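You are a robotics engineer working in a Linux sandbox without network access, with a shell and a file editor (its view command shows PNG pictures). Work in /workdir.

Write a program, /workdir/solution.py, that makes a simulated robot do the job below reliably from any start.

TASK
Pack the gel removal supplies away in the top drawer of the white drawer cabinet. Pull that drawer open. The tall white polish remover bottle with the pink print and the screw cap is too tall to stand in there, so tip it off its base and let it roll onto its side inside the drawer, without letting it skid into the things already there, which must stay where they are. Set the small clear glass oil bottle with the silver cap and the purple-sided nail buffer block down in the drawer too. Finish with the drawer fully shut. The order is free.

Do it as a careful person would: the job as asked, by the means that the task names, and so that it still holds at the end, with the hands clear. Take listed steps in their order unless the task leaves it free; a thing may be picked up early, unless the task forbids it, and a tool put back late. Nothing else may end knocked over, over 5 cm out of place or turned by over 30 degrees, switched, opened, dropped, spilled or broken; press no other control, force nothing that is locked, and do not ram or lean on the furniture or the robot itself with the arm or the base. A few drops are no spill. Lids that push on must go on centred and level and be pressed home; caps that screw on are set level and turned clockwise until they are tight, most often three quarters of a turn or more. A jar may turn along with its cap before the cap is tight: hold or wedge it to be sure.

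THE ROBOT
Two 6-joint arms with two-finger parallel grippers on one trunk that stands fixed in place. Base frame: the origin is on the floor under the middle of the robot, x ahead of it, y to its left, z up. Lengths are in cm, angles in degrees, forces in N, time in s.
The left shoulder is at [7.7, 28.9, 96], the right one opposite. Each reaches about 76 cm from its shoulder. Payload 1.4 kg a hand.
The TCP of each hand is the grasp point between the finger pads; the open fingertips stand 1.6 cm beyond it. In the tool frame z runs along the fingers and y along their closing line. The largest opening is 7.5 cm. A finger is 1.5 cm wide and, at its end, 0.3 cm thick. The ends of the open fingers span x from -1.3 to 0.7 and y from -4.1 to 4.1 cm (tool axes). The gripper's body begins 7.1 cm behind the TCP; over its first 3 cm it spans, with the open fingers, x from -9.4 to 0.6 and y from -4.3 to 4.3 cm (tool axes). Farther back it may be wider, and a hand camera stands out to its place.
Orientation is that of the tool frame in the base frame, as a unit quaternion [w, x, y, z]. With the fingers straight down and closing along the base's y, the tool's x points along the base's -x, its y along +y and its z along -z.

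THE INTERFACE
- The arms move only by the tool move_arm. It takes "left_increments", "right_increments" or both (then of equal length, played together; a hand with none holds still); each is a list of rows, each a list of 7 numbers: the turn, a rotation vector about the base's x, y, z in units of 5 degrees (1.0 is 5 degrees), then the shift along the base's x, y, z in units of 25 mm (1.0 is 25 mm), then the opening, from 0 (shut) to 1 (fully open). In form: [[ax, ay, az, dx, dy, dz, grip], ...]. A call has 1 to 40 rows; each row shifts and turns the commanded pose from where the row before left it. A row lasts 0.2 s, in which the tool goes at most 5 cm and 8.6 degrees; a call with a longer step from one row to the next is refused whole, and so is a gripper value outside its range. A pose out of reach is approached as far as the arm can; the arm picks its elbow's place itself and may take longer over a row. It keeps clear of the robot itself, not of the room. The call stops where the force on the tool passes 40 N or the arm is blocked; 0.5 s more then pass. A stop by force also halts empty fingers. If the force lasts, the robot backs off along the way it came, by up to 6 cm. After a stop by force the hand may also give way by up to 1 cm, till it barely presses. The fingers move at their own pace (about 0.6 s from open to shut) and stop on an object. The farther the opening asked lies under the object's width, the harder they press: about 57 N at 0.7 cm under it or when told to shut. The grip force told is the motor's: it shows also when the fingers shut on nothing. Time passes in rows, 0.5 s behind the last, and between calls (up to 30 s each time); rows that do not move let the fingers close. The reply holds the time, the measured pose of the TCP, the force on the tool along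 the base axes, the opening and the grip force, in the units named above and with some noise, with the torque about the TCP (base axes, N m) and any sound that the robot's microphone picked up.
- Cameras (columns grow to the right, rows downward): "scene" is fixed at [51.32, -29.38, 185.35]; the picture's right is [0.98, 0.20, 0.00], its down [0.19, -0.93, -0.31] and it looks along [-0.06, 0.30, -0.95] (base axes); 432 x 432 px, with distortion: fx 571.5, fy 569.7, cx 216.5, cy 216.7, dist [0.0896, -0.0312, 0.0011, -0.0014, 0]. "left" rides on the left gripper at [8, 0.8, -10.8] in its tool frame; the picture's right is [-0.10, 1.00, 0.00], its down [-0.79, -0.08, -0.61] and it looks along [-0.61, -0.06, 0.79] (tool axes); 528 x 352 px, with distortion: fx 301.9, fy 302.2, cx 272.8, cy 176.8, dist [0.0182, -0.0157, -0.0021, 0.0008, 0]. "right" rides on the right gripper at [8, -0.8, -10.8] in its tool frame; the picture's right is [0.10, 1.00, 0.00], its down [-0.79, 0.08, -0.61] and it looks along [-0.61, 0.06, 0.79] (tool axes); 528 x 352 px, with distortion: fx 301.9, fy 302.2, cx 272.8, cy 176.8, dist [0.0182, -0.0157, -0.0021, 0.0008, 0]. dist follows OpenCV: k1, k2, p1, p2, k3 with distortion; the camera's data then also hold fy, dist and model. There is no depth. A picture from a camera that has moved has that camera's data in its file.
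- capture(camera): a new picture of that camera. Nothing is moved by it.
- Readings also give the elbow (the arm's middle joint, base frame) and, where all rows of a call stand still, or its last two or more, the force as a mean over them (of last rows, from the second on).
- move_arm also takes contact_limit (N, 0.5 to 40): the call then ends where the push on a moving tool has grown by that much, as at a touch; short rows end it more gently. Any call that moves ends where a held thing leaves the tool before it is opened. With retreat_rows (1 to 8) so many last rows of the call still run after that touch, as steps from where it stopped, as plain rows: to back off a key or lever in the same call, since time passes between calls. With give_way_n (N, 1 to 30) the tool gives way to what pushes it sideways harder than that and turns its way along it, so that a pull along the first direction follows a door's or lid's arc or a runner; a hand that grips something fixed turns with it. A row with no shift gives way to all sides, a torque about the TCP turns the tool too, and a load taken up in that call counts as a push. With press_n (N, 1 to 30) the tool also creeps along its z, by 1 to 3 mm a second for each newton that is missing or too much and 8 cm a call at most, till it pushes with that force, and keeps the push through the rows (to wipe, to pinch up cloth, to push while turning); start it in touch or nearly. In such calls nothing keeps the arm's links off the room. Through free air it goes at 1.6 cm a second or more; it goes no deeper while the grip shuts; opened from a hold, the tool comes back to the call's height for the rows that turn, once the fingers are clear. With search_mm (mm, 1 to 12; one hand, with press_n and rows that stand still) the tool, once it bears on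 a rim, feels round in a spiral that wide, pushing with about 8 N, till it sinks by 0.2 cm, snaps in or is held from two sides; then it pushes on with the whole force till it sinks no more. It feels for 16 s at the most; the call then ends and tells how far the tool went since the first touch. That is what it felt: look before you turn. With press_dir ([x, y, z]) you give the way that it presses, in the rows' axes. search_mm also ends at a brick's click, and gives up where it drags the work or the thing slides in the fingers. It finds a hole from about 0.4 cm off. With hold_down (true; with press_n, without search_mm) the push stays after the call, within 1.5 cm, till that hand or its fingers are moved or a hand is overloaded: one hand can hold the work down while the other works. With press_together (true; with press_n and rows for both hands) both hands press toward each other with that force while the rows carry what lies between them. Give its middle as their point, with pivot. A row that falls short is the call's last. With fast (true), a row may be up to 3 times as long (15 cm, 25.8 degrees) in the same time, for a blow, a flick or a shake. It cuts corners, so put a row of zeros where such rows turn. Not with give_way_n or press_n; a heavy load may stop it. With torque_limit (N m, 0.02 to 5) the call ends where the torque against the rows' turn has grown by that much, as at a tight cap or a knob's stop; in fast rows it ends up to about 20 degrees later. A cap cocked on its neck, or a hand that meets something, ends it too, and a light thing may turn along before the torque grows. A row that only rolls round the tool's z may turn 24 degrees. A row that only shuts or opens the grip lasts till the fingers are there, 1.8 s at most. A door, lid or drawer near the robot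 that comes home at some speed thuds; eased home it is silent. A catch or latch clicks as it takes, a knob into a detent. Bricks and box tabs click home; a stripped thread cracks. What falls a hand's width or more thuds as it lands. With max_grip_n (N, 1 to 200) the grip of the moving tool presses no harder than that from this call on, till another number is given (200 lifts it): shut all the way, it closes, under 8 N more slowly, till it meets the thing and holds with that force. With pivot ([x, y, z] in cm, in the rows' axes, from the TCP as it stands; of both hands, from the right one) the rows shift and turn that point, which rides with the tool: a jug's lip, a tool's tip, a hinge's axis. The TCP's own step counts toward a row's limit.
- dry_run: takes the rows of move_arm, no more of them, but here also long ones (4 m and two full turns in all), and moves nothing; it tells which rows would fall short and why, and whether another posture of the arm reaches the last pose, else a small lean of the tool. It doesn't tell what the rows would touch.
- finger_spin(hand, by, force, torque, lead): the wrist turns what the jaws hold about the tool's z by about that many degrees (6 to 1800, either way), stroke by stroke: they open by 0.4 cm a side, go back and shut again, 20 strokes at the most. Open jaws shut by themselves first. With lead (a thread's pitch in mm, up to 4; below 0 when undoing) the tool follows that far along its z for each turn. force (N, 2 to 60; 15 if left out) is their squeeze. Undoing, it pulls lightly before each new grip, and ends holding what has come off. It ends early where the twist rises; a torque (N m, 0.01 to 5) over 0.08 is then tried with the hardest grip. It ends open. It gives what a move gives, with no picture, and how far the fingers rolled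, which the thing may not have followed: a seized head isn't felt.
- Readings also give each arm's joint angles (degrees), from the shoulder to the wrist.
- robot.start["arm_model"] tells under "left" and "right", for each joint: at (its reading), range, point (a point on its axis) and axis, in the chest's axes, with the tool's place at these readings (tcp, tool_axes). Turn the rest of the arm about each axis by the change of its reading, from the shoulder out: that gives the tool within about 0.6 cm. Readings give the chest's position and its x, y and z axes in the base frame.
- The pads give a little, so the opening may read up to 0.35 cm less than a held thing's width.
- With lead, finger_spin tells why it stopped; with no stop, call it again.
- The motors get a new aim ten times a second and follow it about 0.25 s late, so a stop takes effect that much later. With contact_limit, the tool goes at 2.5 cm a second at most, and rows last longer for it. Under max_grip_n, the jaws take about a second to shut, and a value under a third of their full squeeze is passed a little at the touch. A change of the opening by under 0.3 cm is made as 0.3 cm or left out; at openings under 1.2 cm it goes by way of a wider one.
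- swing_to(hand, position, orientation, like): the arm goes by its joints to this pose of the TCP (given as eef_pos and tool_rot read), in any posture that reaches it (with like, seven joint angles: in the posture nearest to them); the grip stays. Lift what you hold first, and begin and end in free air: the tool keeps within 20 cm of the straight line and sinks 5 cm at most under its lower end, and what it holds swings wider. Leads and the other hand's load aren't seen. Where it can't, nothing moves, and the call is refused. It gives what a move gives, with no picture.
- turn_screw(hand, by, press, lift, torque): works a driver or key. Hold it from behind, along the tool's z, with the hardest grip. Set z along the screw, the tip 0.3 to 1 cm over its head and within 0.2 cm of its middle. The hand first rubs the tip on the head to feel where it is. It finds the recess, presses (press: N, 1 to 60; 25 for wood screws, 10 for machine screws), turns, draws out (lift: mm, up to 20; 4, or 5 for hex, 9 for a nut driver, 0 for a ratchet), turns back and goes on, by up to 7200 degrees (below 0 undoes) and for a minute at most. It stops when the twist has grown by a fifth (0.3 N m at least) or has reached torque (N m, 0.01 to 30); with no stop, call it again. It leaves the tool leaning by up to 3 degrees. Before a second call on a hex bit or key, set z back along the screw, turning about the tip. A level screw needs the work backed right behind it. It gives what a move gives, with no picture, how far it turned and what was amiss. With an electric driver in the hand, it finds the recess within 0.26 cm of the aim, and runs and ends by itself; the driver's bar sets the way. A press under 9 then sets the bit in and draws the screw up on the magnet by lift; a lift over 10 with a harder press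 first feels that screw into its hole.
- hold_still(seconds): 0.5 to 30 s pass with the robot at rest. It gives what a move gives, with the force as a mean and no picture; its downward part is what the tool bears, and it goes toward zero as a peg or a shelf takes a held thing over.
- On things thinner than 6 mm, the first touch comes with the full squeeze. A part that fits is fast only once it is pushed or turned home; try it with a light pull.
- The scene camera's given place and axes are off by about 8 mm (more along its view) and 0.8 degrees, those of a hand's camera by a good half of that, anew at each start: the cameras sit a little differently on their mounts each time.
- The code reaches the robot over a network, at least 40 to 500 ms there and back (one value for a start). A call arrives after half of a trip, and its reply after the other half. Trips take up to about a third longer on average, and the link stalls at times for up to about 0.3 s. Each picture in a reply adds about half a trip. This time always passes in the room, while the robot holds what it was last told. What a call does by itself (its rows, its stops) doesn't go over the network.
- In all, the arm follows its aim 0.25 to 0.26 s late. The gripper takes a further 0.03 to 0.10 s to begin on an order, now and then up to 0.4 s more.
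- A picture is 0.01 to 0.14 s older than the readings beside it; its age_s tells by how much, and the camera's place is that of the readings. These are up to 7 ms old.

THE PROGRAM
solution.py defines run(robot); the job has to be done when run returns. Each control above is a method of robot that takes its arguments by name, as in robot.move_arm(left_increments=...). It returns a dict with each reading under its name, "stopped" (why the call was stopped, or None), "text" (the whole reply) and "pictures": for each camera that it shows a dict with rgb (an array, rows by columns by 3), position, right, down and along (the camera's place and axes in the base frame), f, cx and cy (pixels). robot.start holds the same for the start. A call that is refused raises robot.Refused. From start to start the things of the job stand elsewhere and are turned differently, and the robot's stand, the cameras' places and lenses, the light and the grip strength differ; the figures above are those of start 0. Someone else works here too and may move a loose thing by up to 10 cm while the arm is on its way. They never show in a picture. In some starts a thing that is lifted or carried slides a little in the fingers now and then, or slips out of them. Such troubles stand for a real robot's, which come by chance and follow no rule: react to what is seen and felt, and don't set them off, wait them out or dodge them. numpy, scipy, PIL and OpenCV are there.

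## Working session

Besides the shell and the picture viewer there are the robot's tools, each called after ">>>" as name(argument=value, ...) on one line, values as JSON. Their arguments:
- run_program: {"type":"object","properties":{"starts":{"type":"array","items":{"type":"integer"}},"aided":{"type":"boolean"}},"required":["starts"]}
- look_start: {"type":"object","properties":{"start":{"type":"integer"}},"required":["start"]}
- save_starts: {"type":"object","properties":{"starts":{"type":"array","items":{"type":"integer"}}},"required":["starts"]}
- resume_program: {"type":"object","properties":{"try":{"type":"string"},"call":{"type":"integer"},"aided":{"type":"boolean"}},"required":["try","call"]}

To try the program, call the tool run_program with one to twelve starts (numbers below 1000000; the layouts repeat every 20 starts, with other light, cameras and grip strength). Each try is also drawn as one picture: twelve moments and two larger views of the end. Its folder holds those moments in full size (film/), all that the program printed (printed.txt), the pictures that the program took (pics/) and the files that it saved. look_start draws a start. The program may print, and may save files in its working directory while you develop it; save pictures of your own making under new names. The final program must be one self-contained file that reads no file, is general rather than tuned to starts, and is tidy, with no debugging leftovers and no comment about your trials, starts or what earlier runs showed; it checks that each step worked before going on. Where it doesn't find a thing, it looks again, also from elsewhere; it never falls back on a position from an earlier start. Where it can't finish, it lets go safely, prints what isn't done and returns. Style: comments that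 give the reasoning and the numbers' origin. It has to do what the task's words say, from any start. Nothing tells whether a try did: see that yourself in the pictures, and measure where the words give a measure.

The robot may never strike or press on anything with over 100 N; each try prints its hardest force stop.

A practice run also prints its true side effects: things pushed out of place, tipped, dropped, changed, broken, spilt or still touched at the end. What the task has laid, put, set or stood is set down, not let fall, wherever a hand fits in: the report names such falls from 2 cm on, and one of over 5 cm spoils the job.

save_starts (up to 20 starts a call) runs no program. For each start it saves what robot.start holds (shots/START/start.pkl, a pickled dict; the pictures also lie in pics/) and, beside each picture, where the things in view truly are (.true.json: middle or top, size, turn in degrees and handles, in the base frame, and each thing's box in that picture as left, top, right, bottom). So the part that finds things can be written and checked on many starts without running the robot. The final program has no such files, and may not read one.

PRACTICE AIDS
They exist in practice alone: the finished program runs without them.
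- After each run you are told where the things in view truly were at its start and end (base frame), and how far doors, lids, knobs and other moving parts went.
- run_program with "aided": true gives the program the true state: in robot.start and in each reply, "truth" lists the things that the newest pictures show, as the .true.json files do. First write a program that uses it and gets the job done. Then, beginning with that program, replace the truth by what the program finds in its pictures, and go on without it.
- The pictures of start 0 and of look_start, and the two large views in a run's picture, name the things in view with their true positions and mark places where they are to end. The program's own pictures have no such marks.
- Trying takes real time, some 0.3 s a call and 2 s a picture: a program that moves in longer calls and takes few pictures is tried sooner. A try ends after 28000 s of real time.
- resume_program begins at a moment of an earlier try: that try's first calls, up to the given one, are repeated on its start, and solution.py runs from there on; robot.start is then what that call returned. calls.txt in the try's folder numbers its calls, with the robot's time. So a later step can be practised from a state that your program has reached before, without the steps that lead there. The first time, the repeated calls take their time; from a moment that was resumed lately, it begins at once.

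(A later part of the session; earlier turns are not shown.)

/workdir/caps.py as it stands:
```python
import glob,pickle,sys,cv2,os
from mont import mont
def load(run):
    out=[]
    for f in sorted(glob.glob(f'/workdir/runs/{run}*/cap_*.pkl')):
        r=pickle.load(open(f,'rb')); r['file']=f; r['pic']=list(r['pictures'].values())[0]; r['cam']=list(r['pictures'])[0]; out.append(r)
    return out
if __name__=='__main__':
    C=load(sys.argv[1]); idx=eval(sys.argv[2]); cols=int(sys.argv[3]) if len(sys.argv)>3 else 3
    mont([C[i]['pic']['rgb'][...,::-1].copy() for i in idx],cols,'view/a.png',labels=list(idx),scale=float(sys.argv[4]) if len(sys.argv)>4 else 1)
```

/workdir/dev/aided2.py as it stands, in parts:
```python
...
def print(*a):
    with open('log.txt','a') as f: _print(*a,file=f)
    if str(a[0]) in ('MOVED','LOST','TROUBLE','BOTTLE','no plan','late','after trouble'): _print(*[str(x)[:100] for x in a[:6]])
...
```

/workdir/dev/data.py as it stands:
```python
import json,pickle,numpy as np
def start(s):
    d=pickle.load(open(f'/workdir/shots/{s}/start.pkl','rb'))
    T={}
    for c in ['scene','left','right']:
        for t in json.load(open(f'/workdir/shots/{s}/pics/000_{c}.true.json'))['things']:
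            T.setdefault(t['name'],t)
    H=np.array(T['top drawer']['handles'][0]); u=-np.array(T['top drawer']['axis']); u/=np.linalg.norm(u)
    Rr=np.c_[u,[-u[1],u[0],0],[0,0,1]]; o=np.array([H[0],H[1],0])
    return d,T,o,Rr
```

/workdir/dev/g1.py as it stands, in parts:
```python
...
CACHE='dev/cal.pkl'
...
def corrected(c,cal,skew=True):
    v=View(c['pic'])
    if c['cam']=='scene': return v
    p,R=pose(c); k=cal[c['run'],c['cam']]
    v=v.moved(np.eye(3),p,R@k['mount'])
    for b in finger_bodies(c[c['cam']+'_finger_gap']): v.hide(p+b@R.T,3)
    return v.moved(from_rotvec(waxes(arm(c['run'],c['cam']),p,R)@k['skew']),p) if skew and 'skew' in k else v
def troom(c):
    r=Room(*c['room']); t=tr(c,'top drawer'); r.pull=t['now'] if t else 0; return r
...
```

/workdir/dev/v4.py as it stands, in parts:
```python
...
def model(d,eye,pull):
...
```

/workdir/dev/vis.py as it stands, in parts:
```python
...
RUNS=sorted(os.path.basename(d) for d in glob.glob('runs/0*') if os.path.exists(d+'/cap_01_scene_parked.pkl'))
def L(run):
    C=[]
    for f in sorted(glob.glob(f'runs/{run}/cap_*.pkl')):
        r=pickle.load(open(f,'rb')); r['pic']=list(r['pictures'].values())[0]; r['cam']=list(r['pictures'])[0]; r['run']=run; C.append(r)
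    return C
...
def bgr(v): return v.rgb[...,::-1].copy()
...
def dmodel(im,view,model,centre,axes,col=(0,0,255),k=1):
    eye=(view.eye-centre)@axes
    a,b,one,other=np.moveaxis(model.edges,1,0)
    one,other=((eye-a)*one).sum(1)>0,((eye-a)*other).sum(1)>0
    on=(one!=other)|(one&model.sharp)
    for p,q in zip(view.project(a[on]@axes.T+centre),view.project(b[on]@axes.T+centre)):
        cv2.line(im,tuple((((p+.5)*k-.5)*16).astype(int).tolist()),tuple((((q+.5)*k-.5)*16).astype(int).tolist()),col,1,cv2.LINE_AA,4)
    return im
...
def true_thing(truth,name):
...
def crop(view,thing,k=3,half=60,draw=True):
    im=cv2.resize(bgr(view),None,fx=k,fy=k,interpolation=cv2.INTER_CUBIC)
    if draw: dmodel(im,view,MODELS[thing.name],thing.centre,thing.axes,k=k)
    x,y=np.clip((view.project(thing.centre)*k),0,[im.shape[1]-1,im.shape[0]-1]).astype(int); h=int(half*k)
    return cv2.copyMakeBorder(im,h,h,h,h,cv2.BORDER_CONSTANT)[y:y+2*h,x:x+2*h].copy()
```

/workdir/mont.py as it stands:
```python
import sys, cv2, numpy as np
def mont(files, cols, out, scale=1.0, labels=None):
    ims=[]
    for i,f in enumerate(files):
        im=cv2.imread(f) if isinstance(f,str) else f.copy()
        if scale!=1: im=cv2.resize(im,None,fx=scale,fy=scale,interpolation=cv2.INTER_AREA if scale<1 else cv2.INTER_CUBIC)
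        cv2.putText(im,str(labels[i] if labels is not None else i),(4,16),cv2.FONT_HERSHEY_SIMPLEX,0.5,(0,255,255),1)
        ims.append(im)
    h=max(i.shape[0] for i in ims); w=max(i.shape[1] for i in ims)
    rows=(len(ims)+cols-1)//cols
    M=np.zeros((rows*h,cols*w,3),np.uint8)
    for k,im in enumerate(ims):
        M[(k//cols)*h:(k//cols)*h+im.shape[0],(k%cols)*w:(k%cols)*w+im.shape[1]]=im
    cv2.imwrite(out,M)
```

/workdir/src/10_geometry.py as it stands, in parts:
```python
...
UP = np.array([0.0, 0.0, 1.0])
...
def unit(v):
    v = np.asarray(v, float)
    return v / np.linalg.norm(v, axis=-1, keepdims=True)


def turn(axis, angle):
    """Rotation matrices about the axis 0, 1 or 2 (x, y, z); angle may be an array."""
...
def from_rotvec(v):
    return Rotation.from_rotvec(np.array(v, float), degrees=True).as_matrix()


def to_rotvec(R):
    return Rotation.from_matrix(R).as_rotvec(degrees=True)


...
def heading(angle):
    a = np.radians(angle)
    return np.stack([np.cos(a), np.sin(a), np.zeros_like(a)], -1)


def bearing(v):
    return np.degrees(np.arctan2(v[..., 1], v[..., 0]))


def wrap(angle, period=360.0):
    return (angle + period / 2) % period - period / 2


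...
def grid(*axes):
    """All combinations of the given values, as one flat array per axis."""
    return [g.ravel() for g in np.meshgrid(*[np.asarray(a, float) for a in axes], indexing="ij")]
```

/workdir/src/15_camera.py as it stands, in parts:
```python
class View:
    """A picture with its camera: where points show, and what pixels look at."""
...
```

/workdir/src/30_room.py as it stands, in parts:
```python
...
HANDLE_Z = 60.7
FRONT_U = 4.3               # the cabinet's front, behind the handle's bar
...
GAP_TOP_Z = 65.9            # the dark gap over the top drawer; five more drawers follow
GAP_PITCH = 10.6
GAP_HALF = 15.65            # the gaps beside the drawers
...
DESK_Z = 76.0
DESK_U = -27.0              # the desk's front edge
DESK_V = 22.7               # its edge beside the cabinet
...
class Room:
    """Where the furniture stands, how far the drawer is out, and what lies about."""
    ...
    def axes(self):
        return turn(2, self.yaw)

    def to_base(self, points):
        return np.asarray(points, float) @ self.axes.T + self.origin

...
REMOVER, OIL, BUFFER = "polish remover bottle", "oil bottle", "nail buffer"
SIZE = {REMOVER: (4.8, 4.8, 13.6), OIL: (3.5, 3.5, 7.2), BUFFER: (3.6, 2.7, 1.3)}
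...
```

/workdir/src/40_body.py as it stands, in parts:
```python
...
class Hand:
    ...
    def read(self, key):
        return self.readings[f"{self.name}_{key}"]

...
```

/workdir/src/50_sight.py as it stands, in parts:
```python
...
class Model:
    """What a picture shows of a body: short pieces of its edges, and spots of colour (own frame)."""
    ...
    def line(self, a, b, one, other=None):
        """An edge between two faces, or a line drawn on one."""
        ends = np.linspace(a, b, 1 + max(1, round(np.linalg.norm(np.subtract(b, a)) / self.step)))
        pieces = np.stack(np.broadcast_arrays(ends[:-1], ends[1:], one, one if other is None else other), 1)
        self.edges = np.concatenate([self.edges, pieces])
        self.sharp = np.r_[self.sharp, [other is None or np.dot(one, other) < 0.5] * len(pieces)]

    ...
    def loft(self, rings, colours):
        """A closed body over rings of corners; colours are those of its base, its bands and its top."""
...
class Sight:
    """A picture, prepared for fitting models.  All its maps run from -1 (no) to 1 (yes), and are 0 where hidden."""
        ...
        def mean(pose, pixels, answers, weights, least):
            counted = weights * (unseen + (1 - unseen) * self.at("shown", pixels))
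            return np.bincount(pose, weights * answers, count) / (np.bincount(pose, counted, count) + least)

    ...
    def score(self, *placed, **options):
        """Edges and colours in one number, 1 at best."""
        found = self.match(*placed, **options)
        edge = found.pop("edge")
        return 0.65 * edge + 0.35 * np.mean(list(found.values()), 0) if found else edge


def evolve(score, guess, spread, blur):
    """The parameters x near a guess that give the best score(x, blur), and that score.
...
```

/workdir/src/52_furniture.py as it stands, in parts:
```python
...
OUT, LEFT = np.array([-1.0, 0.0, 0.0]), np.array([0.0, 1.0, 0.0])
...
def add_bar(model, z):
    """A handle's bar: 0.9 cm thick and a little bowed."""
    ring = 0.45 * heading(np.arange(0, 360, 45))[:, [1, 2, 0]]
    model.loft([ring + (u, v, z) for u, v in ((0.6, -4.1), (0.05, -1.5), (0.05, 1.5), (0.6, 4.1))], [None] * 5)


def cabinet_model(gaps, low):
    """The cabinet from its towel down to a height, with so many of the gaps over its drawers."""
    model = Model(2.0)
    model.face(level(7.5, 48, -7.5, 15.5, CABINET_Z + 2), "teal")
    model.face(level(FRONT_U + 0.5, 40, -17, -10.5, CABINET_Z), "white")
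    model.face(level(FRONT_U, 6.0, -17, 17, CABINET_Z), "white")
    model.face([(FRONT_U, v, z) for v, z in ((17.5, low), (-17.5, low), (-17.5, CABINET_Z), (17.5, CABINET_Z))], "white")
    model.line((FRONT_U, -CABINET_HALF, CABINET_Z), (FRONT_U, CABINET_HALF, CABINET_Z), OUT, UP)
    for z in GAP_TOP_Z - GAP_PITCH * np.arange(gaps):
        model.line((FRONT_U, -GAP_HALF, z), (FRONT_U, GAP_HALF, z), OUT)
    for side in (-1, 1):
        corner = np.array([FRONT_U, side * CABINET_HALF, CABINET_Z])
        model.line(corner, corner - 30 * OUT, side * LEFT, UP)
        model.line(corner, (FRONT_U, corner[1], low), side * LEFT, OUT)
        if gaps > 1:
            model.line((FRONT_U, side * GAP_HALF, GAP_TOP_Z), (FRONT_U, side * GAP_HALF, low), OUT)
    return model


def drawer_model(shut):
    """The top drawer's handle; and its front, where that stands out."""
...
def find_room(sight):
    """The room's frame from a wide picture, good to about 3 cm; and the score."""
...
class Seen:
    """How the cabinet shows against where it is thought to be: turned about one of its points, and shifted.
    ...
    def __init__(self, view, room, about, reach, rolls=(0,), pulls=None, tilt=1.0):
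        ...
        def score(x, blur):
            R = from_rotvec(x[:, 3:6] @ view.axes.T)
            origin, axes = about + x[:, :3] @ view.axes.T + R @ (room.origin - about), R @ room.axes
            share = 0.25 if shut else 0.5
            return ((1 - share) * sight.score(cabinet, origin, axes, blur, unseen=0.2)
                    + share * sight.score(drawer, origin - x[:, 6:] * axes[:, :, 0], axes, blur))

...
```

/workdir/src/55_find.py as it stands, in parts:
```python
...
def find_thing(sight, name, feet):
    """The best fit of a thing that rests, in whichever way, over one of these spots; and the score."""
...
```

View /workdir/view/a.png

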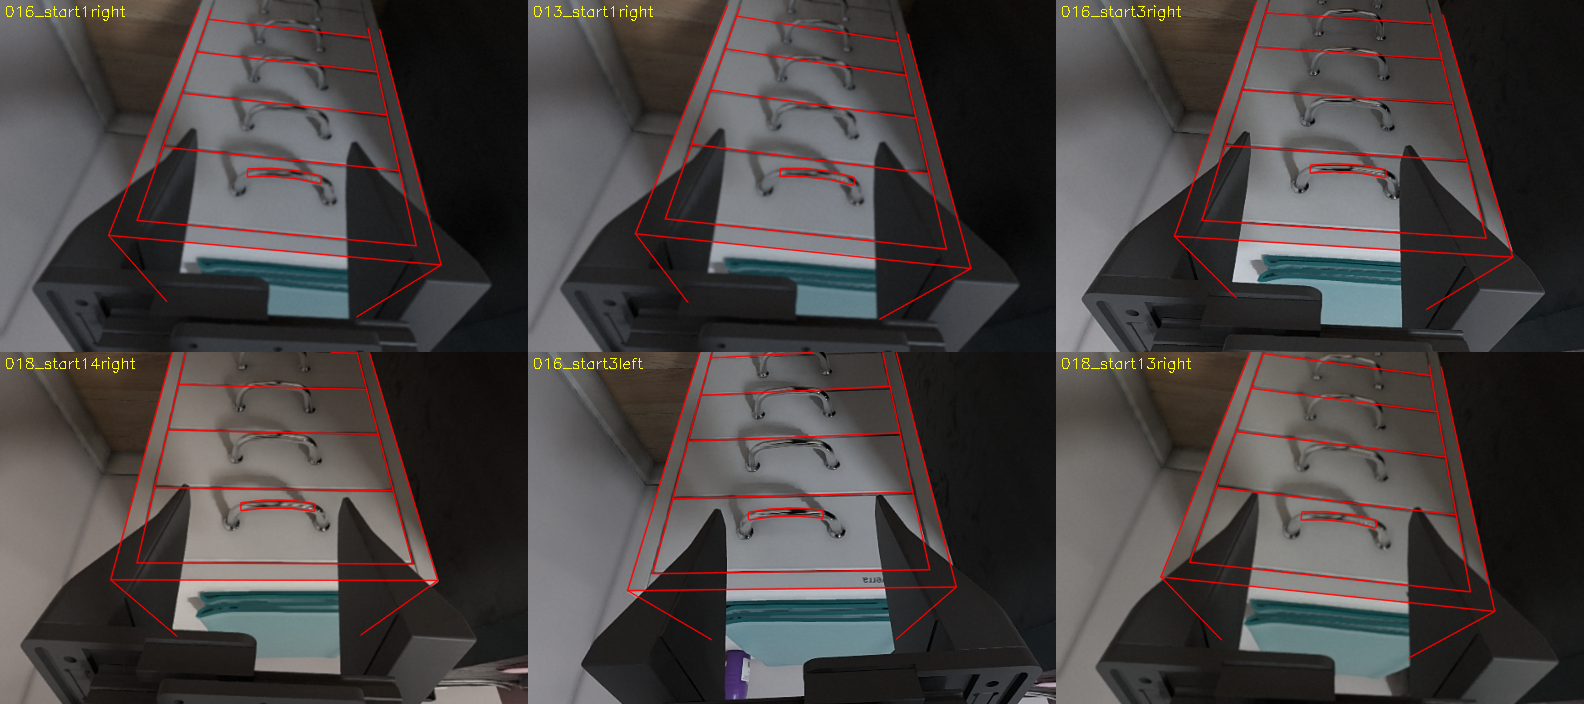

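```bash
cd /workdir
cat > dev/g2.py <<'EOF'
import sys; sys.path[:0]=['dev','.']
from g1 import *
cal=pickle.load(open(CACHE,'rb')); tag=sys.argv[1]; ims=[]; E=[]
rng=np.random.default_rng(0)
for run in RUNS:
    for c in L(run):
        if c['tag']!=tag or (run,c['cam']) not in cal: continue
        T=troom(c); room=Room(T.origin+rng.normal(size=3)*.5,T.yaw+rng.normal()*.6); room.pull=T.pull; v=corrected(c,cal); t0=time.time()
        if tag=='prehandle': s=Seen(v,room,(0,0,HANDLE_Z),2.0,(-2,0,2)); shut=True
        elif tag in('shut','cab'): s=Seen(v,room,(FRONT_U,0,52),2.5,(-2,0,2),np.arange(0,4.1,.5)); shut=True
        else: s=Seen(v,room,(-10,0,GAP_TOP_Z),2.0,(-1.5,0,1.5),np.arange(20,42,.8)); shut=False
        o=s.about+s.shift+s.turn@(room.origin-s.about); A=s.turn@room.axes
        P=(0,0,HANDLE_Z) if shut else (-10,0,60)
        e=(o+A@P-T.to_base(P))@T.axes; E.append(np.r_[e,s.pull-T.pull])
        print(run,c['cam'],'err',e,'turn',to_rotvec(A@T.axes.T),'pull %.1f %.2f'%(T.pull,s.pull-T.pull),'%.2f %.1fs'%(s.score,time.time()-t0))
        im=dmodel(bgr(v),v,cabinet_model(5,20) if shut else cabinet_model(1,GAP_TOP_Z),o,A); dmodel(im,v,drawer_model(shut),o-s.pull*A[:,0],A)
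        ims.append((s.score,im,run))
print(np.mean(E,0),np.std(E,0)); ims.sort(key=lambda x:x[0])
mont([i[1] for i in ims[:6]],3,sys.argv[2],1,[i[2] for i in ims])
EOF
python3 dev/g2.py prehandle view/a.png > /tmp/a.txt & python3 dev/g2.py drawer view/b.png > /tmp/b.txt; wait; cat /tmp/a.txt /tmp/b.txt
```

```text
009_start0 right err [-0.74 -0.38  0.92] turn [ 0.07 -1.7  -0.99] pull 0.0 -0.00 0.36 1.6s
013_start1 right err [-0.93 -0.3   1.13] turn [ 0.24 -0.52  2.06] pull 0.0 0.00 0.38 1.6s
016_start1 right err [-0.96 -0.44  1.15] turn [ 1.08 -1.23 -0.52] pull 0.0 -0.00 0.38 2.1s
016_start2 right err [-0.12  0.67  0.08] turn [ 0.17  0.02 -0.45] pull 0.0 0.00 0.41 1.5s
016_start3 right err [-0.11  1.41  0.59] turn [ 0.01 -0.91 -0.77] pull 0.0 0.00 0.31 1.3s
017_start10 right err [-0.27  0.08  0.25] turn [ 0.56 -0.67 -1.58] pull 0.0 0.00 0.37 2.7s
017_start11 right err [ 0.14  0.32 -0.04] turn [ 0.08 -0.72 -0.94] pull 0.0 0.00 0.38 2.2s
017_start4 right err [ 0.03  0.05 -0.08] turn [-0.41 -0.51 -0.59] pull 0.0 -0.00 0.37 2.0s
017_start5 right err [0.07 0.97 0.23] turn [ 0.27 -0.6  -0.75] pull 0.0 0.00 0.37 2.3s
017_start6 right err [-0.13  0.32  0.2 ] turn [ 0.23 -0.45 -1.38] pull 0.0 -0.00 0.35 2.2s
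017_start7 right err [-0.07  0.31 -0.  ] turn [ 0.81  0.15 -0.9 ] pull 0.0 -0.00 0.40 1.4s
017_start8 right err [ 0.43 -0.5  -1.  ] turn [ 0.1  -0.7   0.06] pull 0.0 -0.00 0.34 1.5s
017_start9 right err [ 0.21 -0.11 -1.14] turn [-0.76 -0.12 -0.66] pull 0.0 -0.00 0.37 1.5s
018_start10 right err [-0.56 -0.93  0.41] turn [ 0.9  -0.27  0.58] pull 0.0 -0.00 0.38 1.9s
018_start12 right err [ 0.3   0.03 -0.66] turn [ 0.1  -0.38 -0.1 ] pull 0.0 -0.00 0.35 1.8s
018_start13 right err [-0.08  0.36 -0.2 ] turn [ 0.01 -0.45 -0.64] pull 0.0 -0.00 0.36 1.6s
018_start14 right err [ 0.47  0.64 -0.49] turn [ 0.35 -0.1   0.24] pull 0.0 0.00 0.37 2.2s
018_start15 left err [-0.6  -0.72  0.47] turn [ 0.16 -0.56  1.22] pull 0.0 -0.00 0.37 1.6s
018_start16 right err [-0.3   0.62  0.39] turn [ 0.03 -1.05 -0.03] pull 0.0 0.00 0.34 1.7s
[-0.17  0.13  0.12 -0.  ] [0.41 0.58 0.62 0.  ]
013_start1 right err [-0.53  0.76 -0.13] turn [ 0.12 -0.1   1.3 ] pull 34.8 -0.16 0.57 7.1s
016_start1 right err [-0.26 -0.27 -0.44] turn [-0.08 -0.72 -0.12] pull 36.2 0.25 0.55 4.5s
016_start2 right err [-0.3  -0.36 -0.44] turn [-0.42 -0.36 -0.13] pull 36.5 0.21 0.57 8.6s
016_start3 right err [-0.72  0.49  0.09] turn [-0.09 -0.32  0.29] pull 32.4 -0.09 0.51 6.4s
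017_start10 right err [-0.78 -0.42 -0.31] turn [ 0.04 -0.62 -0.67] pull 35.9 0.02 0.56 5.8s
017_start11 right err [-0.51 -1.41 -0.57] turn [ 0.79 -2.5  -0.82] pull 37.0 -0.17 0.50 4.4s
017_start4 right err [-0.9  -0.54  0.12] turn [-0.09 -0.53 -0.72] pull 36.3 -0.38 0.56 3.3s
017_start5 right err [-1.61 -1.48 -1.45] turn [ 0.83 -1.21 -0.86] pull 37.1 -1.30 0.49 3.2s
017_start6 right err [ 0.13 -0.05 -0.79] turn [ 0.19  0.22 -0.81] pull 36.3 0.74 0.58 3.2s
017_start7 right err [-0.9  -0.05 -0.16] turn [-0.3   0.13 -0.56] pull 35.8 -0.06 0.63 3.2s
017_start8 right err [-0.12 -1.3  -0.2 ] turn [-0.07  0.37 -1.65] pull 35.2 0.45 0.62 3.2s
017_start9 right err [ 0.14 -1.13 -0.52] turn [ 0.03 -0.84 -1.26] pull 35.4 0.16 0.56 3.1s
018_start10 right err [-0.73 -0.4  -0.34] turn [ 0.05 -0.41 -0.38] pull 36.1 0.11 0.56 3.0s
018_start12 right err [-0.72 -0.66 -0.21] turn [ 0.53 -0.63 -0.61] pull 36.2 0.09 0.54 2.9s
018_start13 right err [-0.78 -0.03 -0.01] turn [-0.26  0.19 -0.3 ] pull 35.5 -0.09 0.61 3.0s
018_start14 right err [ 0.2  -1.88 -0.83] turn [ 0.28  0.48 -1.13] pull 36.1 0.83 0.53 3.0s
018_start15 left err [-0.74 -0.83  0.17] turn [ 0.25 -0.8  -0.85] pull 34.9 0.02 0.44 2.9s
018_start16 right err [-0.69  0.05  0.03] turn [-0.32 -0.43  0.15] pull 36.0 -0.18 0.54 2.9s
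[-0.55 -0.53 -0.33  0.02] [0.44 0.68 0.4  0.44]
```

View /workdir/view/a.png

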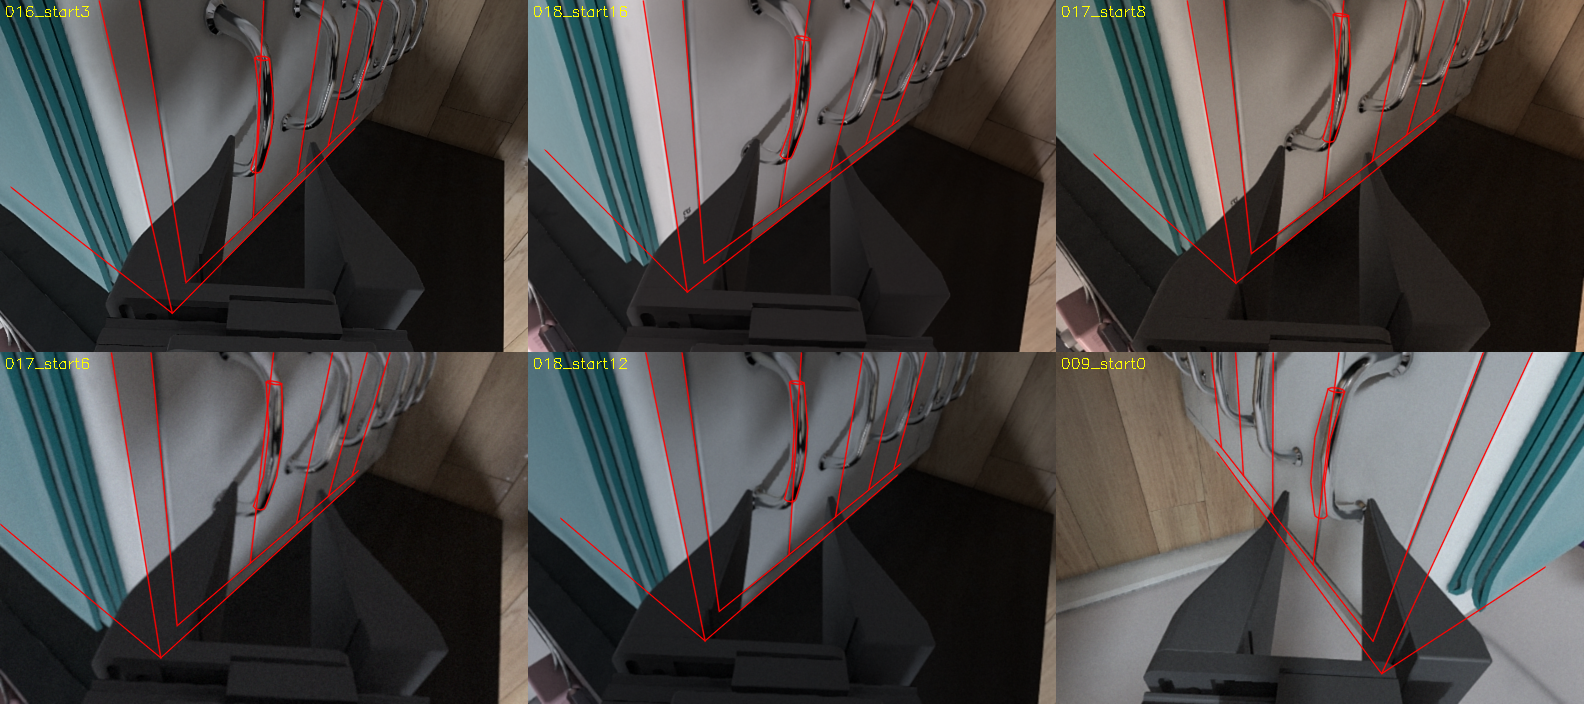

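View /workdir/view/b.png

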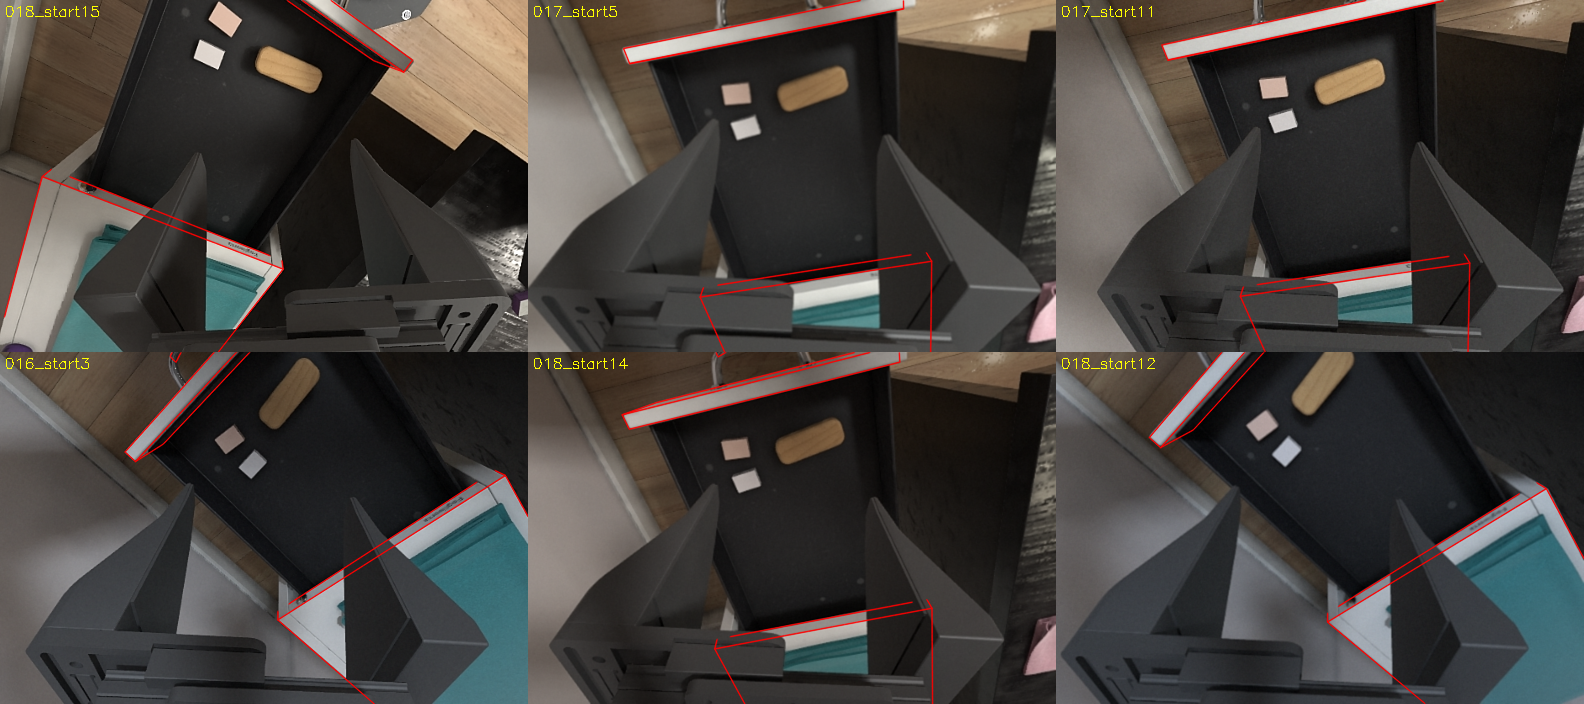

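```bash
cd /workdir && cat > dev/g3.py <<'EOF'
import sys; sys.path[:0]=['dev','.']
from g1 import *
import vis
from scipy.optimize import minimize
cal=pickle.load(open(CACHE,'rb'))
def hmodel(t,zs,step=1.0):
    m=Model(step)
    half=[(t[0],t[1]),(t[2],t[3]),(t[4],t[5]),(t[6],t[7]),(t[8],1.5)]
    path=np.array([(u,-v+t[11],0) for u,v in half]+[(u,v+t[11],0) for u,v in half[::-1]])
    side=np.cross(UP,unit(np.gradient(path,axis=0)))
    a=np.radians(np.arange(22.5,360,45))[:,None,None]
    rings=np.swapaxes(path+t[9]*(np.cos(a)*side+np.sin(a)*UP),0,1)
    m.loft(rings,[None]*11)
    e=m.edges; sh=m.sharp; m.edges=np.concatenate([e[~sh]+np.array([[0,0,z+t[10]]]*2+[[0,0,0]]*2) for z in zs]); m.sharp=np.zeros(len(m.edges),bool)
    return m
t=np.array([3.9,5.6,2.0,5.6,1.1,5.2,.55,4.1,.05,.48,0,0])
zs=HANDLE_Z-GAP_PITCH*np.arange(3)
D=[]
for run in RUNS[-14:]:
    for c in L(run):
        if c['tag'] in('cab','prehandle') and (run,c['cam']) in cal:
            T=troom(c); v=corrected(c,cal)
            s=Seen(v,T,(0,0,HANDLE_Z),2.0,(0,)); o=s.about+s.shift+s.turn@(T.origin-s.about)
            D.append([c['tag'],Sight(v,True),o,s.turn@T.axes,T])
cab=cabinet_model(5,20)
for it in range(3):
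    use=[d for d in D if it or d[0]=='cab']
    def cost(t,blur):
        m=hmodel(t,zs); return -np.mean([S.score(m,o[None],A[None],blur)[0] for _,S,o,A,_ in use])
    for blur in (2.0,1.2): t=minimize(cost,t,args=(blur,),method='Powell',options=dict(maxfev=400,xtol=.02,direc=np.eye(12)*.1)).x
    print(t,cost(t,1.2)); m=hmodel(t,zs); m1=hmodel(t,zs[:1])
    for d in D:
        tag,S,o,A,T=d; ab=o+A@[0,0,HANDLE_Z]
        def pl(x): R=from_rotvec(x[:,3:]); return ab+x[:,:3]+R@(o-ab),R@A
        x,val=evolve(lambda x,b:.55*S.score(cab,*pl(x),b,unseen=.2)+.3*S.score(m,*pl(x),b)+.15*S.score(m1,*pl(x),b),np.zeros(6),(.5,.5,.5,1,1,1),2.5)
        d[2],d[3]=[q[0] for q in pl(x[None])]
    for tag in ('cab','prehandle'):
        E=np.array([np.r_[(o+A@[0,0,HANDLE_Z]-T.to_base([0,0,HANDLE_Z]))@T.axes,to_rotvec(A@T.axes.T)] for g,S,o,A,T in D if g==tag]); print(tag,E.mean(0),E.std(0))
ims=[dmodel(dmodel(cv2.resize(bgr(S.view),None,fx=1.7,fy=1.7),S.view,m,o,A,k=1.7),S.view,cab,o,A,(255,0,0),k=1.7) for g,S,o,A,T in D[7:11]]
mont(ims,2,'view/a.png')
EOF
python3 dev/g3.py
```

```text
[1.23 5.45 1.24 5.47 1.15 5.25 0.57 3.91 0.02 0.39 0.01 0.16] -0.4330130569759209
cab [-0.12 -0.51 -0.01 -0.06 -0.04  0.2 ] [0.3  0.39 0.32 0.11 0.1  0.45]
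prehandle [ 0.01  0.21 -0.14  0.06 -0.28 -0.78] [0.28 0.49 0.48 0.51 0.43 0.83]
[ 1.24  5.44  1.25  5.46  1.15  5.25  0.57  3.91 -0.05  0.35  0.03  0.15] -0.43836126707527484
cab [-0.11 -0.51 -0.02 -0.07 -0.04  0.21] [0.3  0.39 0.32 0.13 0.12 0.53]
prehandle [ 0.01  0.22 -0.14  0.13 -0.3  -0.89] [0.27 0.45 0.46 0.55 0.49 0.96]
[ 1.24  5.44  1.26  5.46  1.16  5.26  0.55  3.94 -0.01  0.33  0.02  0.15] -0.4434047920871589
cab [-0.1  -0.52 -0.02 -0.06 -0.03  0.22] [0.3  0.38 0.32 0.13 0.12 0.57]
prehandle [ 0.01  0.24 -0.14  0.14 -0.27 -0.94] [0.26 0.45 0.46 0.63 0.52 1.01]
```

View /workdir/view/a.png

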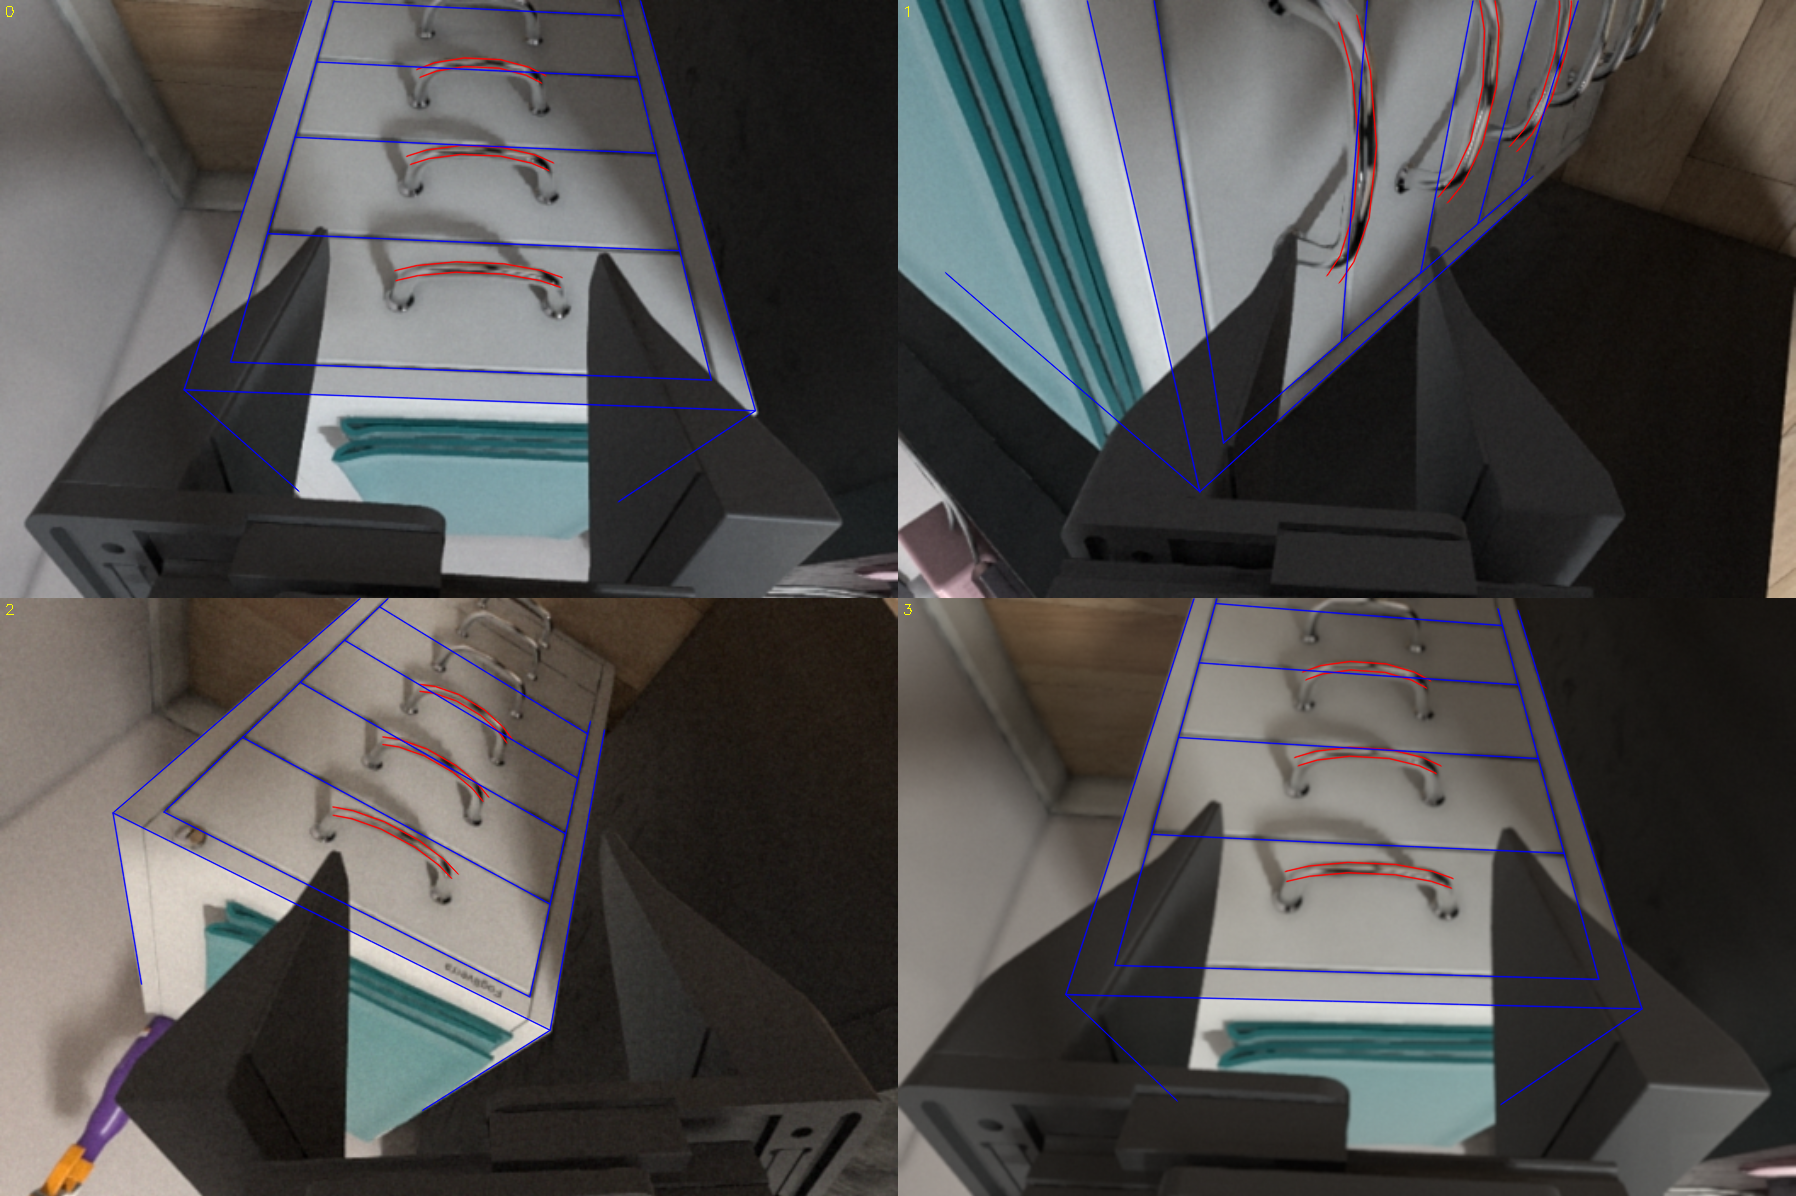

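```bash
cd /workdir && python3 - <<'EOF'
s=open('src/52_furniture.py').read()
s=s.replace('''    """A handle's bar: 0.9 cm thick and a little bowed."""
    ring = 0.45 * heading(np.arange(0, 360, 45))[:, [1, 2, 0]]
    model.loft([ring + (u, v, z) for u, v in ((0.6, -4.1), (0.05, -1.5), (0.05, 1.5), (0.6, 4.1))], [None] * 5)
''','''    """A handle's bowed bar.  Its chrome shows edges about 0.4 cm from its middle."""
    ring = 0.38 * heading(np.arange(22.5, 360, 45))[:, [1, 2, 0]]
    model.loft([ring + (u, v, z) for u, v in ((0.7, -4.3), (0.0, -1.5), (0.0, 1.5), (0.7, 4.3))], [None] * 5)
''')
s=s.replace('''        model.line((FRONT_U, -GAP_HALF, z), (FRONT_U, GAP_HALF, z), OUT)
''','''        model.line((FRONT_U, -GAP_HALF, z), (FRONT_U, GAP_HALF, z), OUT)
    for z in HANDLE_Z - GAP_PITCH * np.arange(1, gaps - 1):
        add_bar(model, z)
''')
s=s.replace("share = 0.25 if shut","share = 0.2 if shut")
open('src/52_furniture.py','w').write(s)
EOF
cat > dev/h1.py <<'EOF'
import sys; sys.path[:0]=['dev','.']
from g1 import *
import json
from multiprocessing import Pool
cv2.setNumThreads(1)
def one(s):
    d,T,o,Rr=start(s); v=View(d['pictures']['scene']); room,_=find_room(Sight(v,True)); S=Sight(v)
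    truth=json.load(open(f'shots/{s}/pics/000_scene.true.json'))['things']; out=[]
    u,w=grid(np.arange(DESK_U+1,25,.8),np.arange(DESK_V+1,70,.8)); feet=room.to_base(np.c_[u,w,0*u+DESK_Z])
    for name in SIZE:
        t=true_thing(truth,name); t0=time.time(); f,val=find_thing(S,name,feet); dt=time.time()-t0
        if t is None: print(s,name,'not in view',val); continue
        tc=room.to_base((t.centre-o)@Rr)
        g,val2=find_thing(S,name,feet[np.linalg.norm((feet-tc)[:,:2],axis=1)>(8 if name==REMOVER else 5)])
        if g is not None and np.linalg.norm(g.centre-tc)<3: val2=0
        e=f.centre-tc if f else np.full(3,99.)
        dy=wrap(bearing(f.axes[:,0])-room.yaw-bearing(t.axes[:,0])+bearing(Rr[:,0]),{OIL:90,BUFFER:180,REMOVER:1e-3}[name]) if f else 0
        bad=np.linalg.norm(e[:2])>1.8 or abs(dy)>12 or abs(f.height-t.height)>.1
        out.append((name,s,val,val2,e,dy,dt,bad,crop(v,f or t,3,35),crop(v,g or t,3,35)))
    return out
if __name__=='__main__':
    R=sum(Pool(2).map(one,range(60)),[]); ims=[];lab=[]
    for name in SIZE:
        r=[x for x in R if x[0]==name]; good=[x for x in r if not x[7]]
        print(name,'time %.1f'%np.mean([x[6] for x in r]),'err',np.std([x[4] for x in good],0),'yaw %.1f'%np.std([x[5] for x in good]),'\n true',np.sort([x[2] for x in good])[[0,1,2,3,5,10,25]],'false',np.sort([x[3] for x in r])[::-1][[0,1,2,3,5,10,25]])
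        for x in r:
            if x[7]: print(' bad',x[1],'%.2f'%x[2],x[4],'%.0f'%x[5]); ims.append(x[8]); lab.append('bad %d %.2f'%(x[1],x[2]))
        for x in sorted(good,key=lambda x:x[2])[:3]: ims.append(x[8]); lab.append('low %d %.2f'%(x[1],x[2]))
        for x in sorted(r,key=lambda x:-x[3])[:3]: ims.append(x[9]); lab.append('false %d %.2f'%(x[1],x[3]))
    mont(ims[:32],8,'view/a.png',1,lab)
EOF
OMP_NUM_THREADS=1 OPENBLAS_NUM_THREADS=1 timeout 570 python3 dev/h1.py
```

```text
polish remover bottle time 0.4 err [0.44 0.5  0.14] yaw 0.0 
 true [0.27 0.27 0.28 0.29 0.31 0.35 0.46] false [0.31 0.3  0.3  0.3  0.29 0.28 0.24]
 bad 31 0.40 [ 1.49  1.3  -0.09] 0
 bad 32 0.28 [-1.93  9.32 -4.47] -0
 bad 52 0.28 [-4.57  8.4  -4.21] 0
oil bottle time 0.6 err [0.44 0.52 0.16] yaw 2.4 
 true [0.26 0.28 0.3  0.3  0.32 0.34 0.4 ] false [0.34 0.33 0.33 0.3  0.29 0.26 0.18]
 bad 22 0.28 [-0.47  1.35 -0.34] 26
 bad 27 0.26 [ 0.69  2.52 -0.24] -10
 bad 31 0.38 [ 1.86  1.34 -0.09] -4
 bad 39 0.40 [-1.04  1.85 -0.33] 9
 bad 48 0.35 [-0.72  0.45 -0.07] -19
 bad 53 0.30 [ 0.48  1.91 -0.02] 5Traceback (most recent call last):
  File "/workdir/dev/h1.py", line 25, in <module>
    print(name,'time %.1f'%np.mean([x[6] for x in r]),'err',np.std([x[4] for x in good],0),'yaw %.1f'%np.std([x[5] for x in good]),'\n true',np.sort([x[2] for x in good])[[0,1,2,3,5,10,25]],'false',np.sort([x[3] for x in r])[::-1][[0,1,2,3,5,10,25]])
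                                                                                                                                             ~~~~~~~~~~~~~~~~~~~~~~~~~~~~~^^^^^^^^^^^^^^^^^^^
IndexError: index 25 is out of bounds for axis 0 with size 23
```

View /workdir/view/a.png

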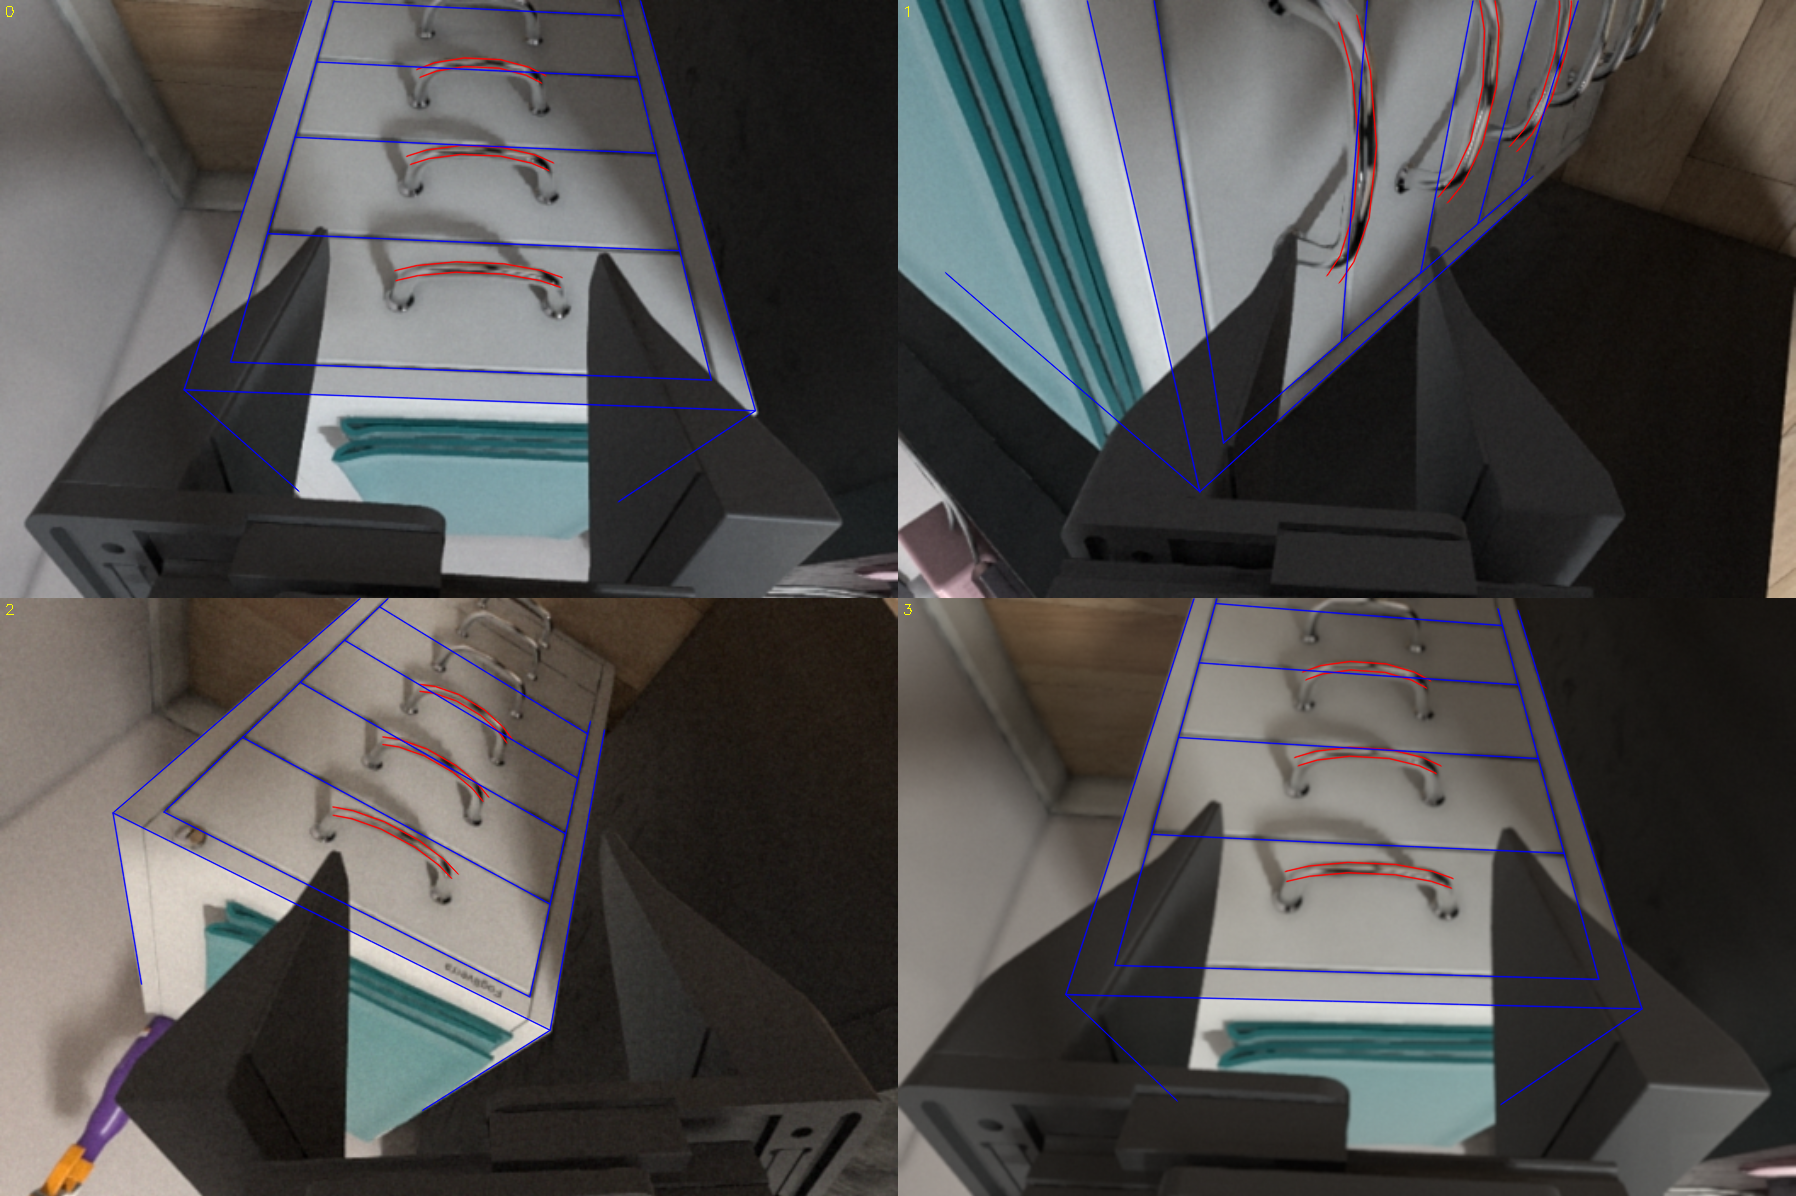

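```bash
cd /workdir && sed -i "s/\[\[0,1,2,3,5,10,25\]\]/[[0,1,2,3,5,10,20]]/g; s/if x\[7\]: print(' bad',x\[1\],'%.2f'%x\[2\],x\[4\],'%.0f'%x\[5\]); ims/if x[7] and len([l for l in lab if l[0]=='b'])<16: ims/" dev/h1.py && export OMP_NUM_THREADS=1 OPENBLAS_NUM_THREADS=1 && sed -i 's/ims\[:32\]/ims[:40]/' dev/h1.py && timeout 570 python3 dev/h1.py | tail -2
```

```text
nail buffer time 0.6 err [0.38 0.48 0.07] yaw 1.6 
 true [0.18 0.18 0.2  0.21 0.22 0.27 0.38] false [0.31 0.3  0.29 0.28 0.26 0.25 0.22]
```

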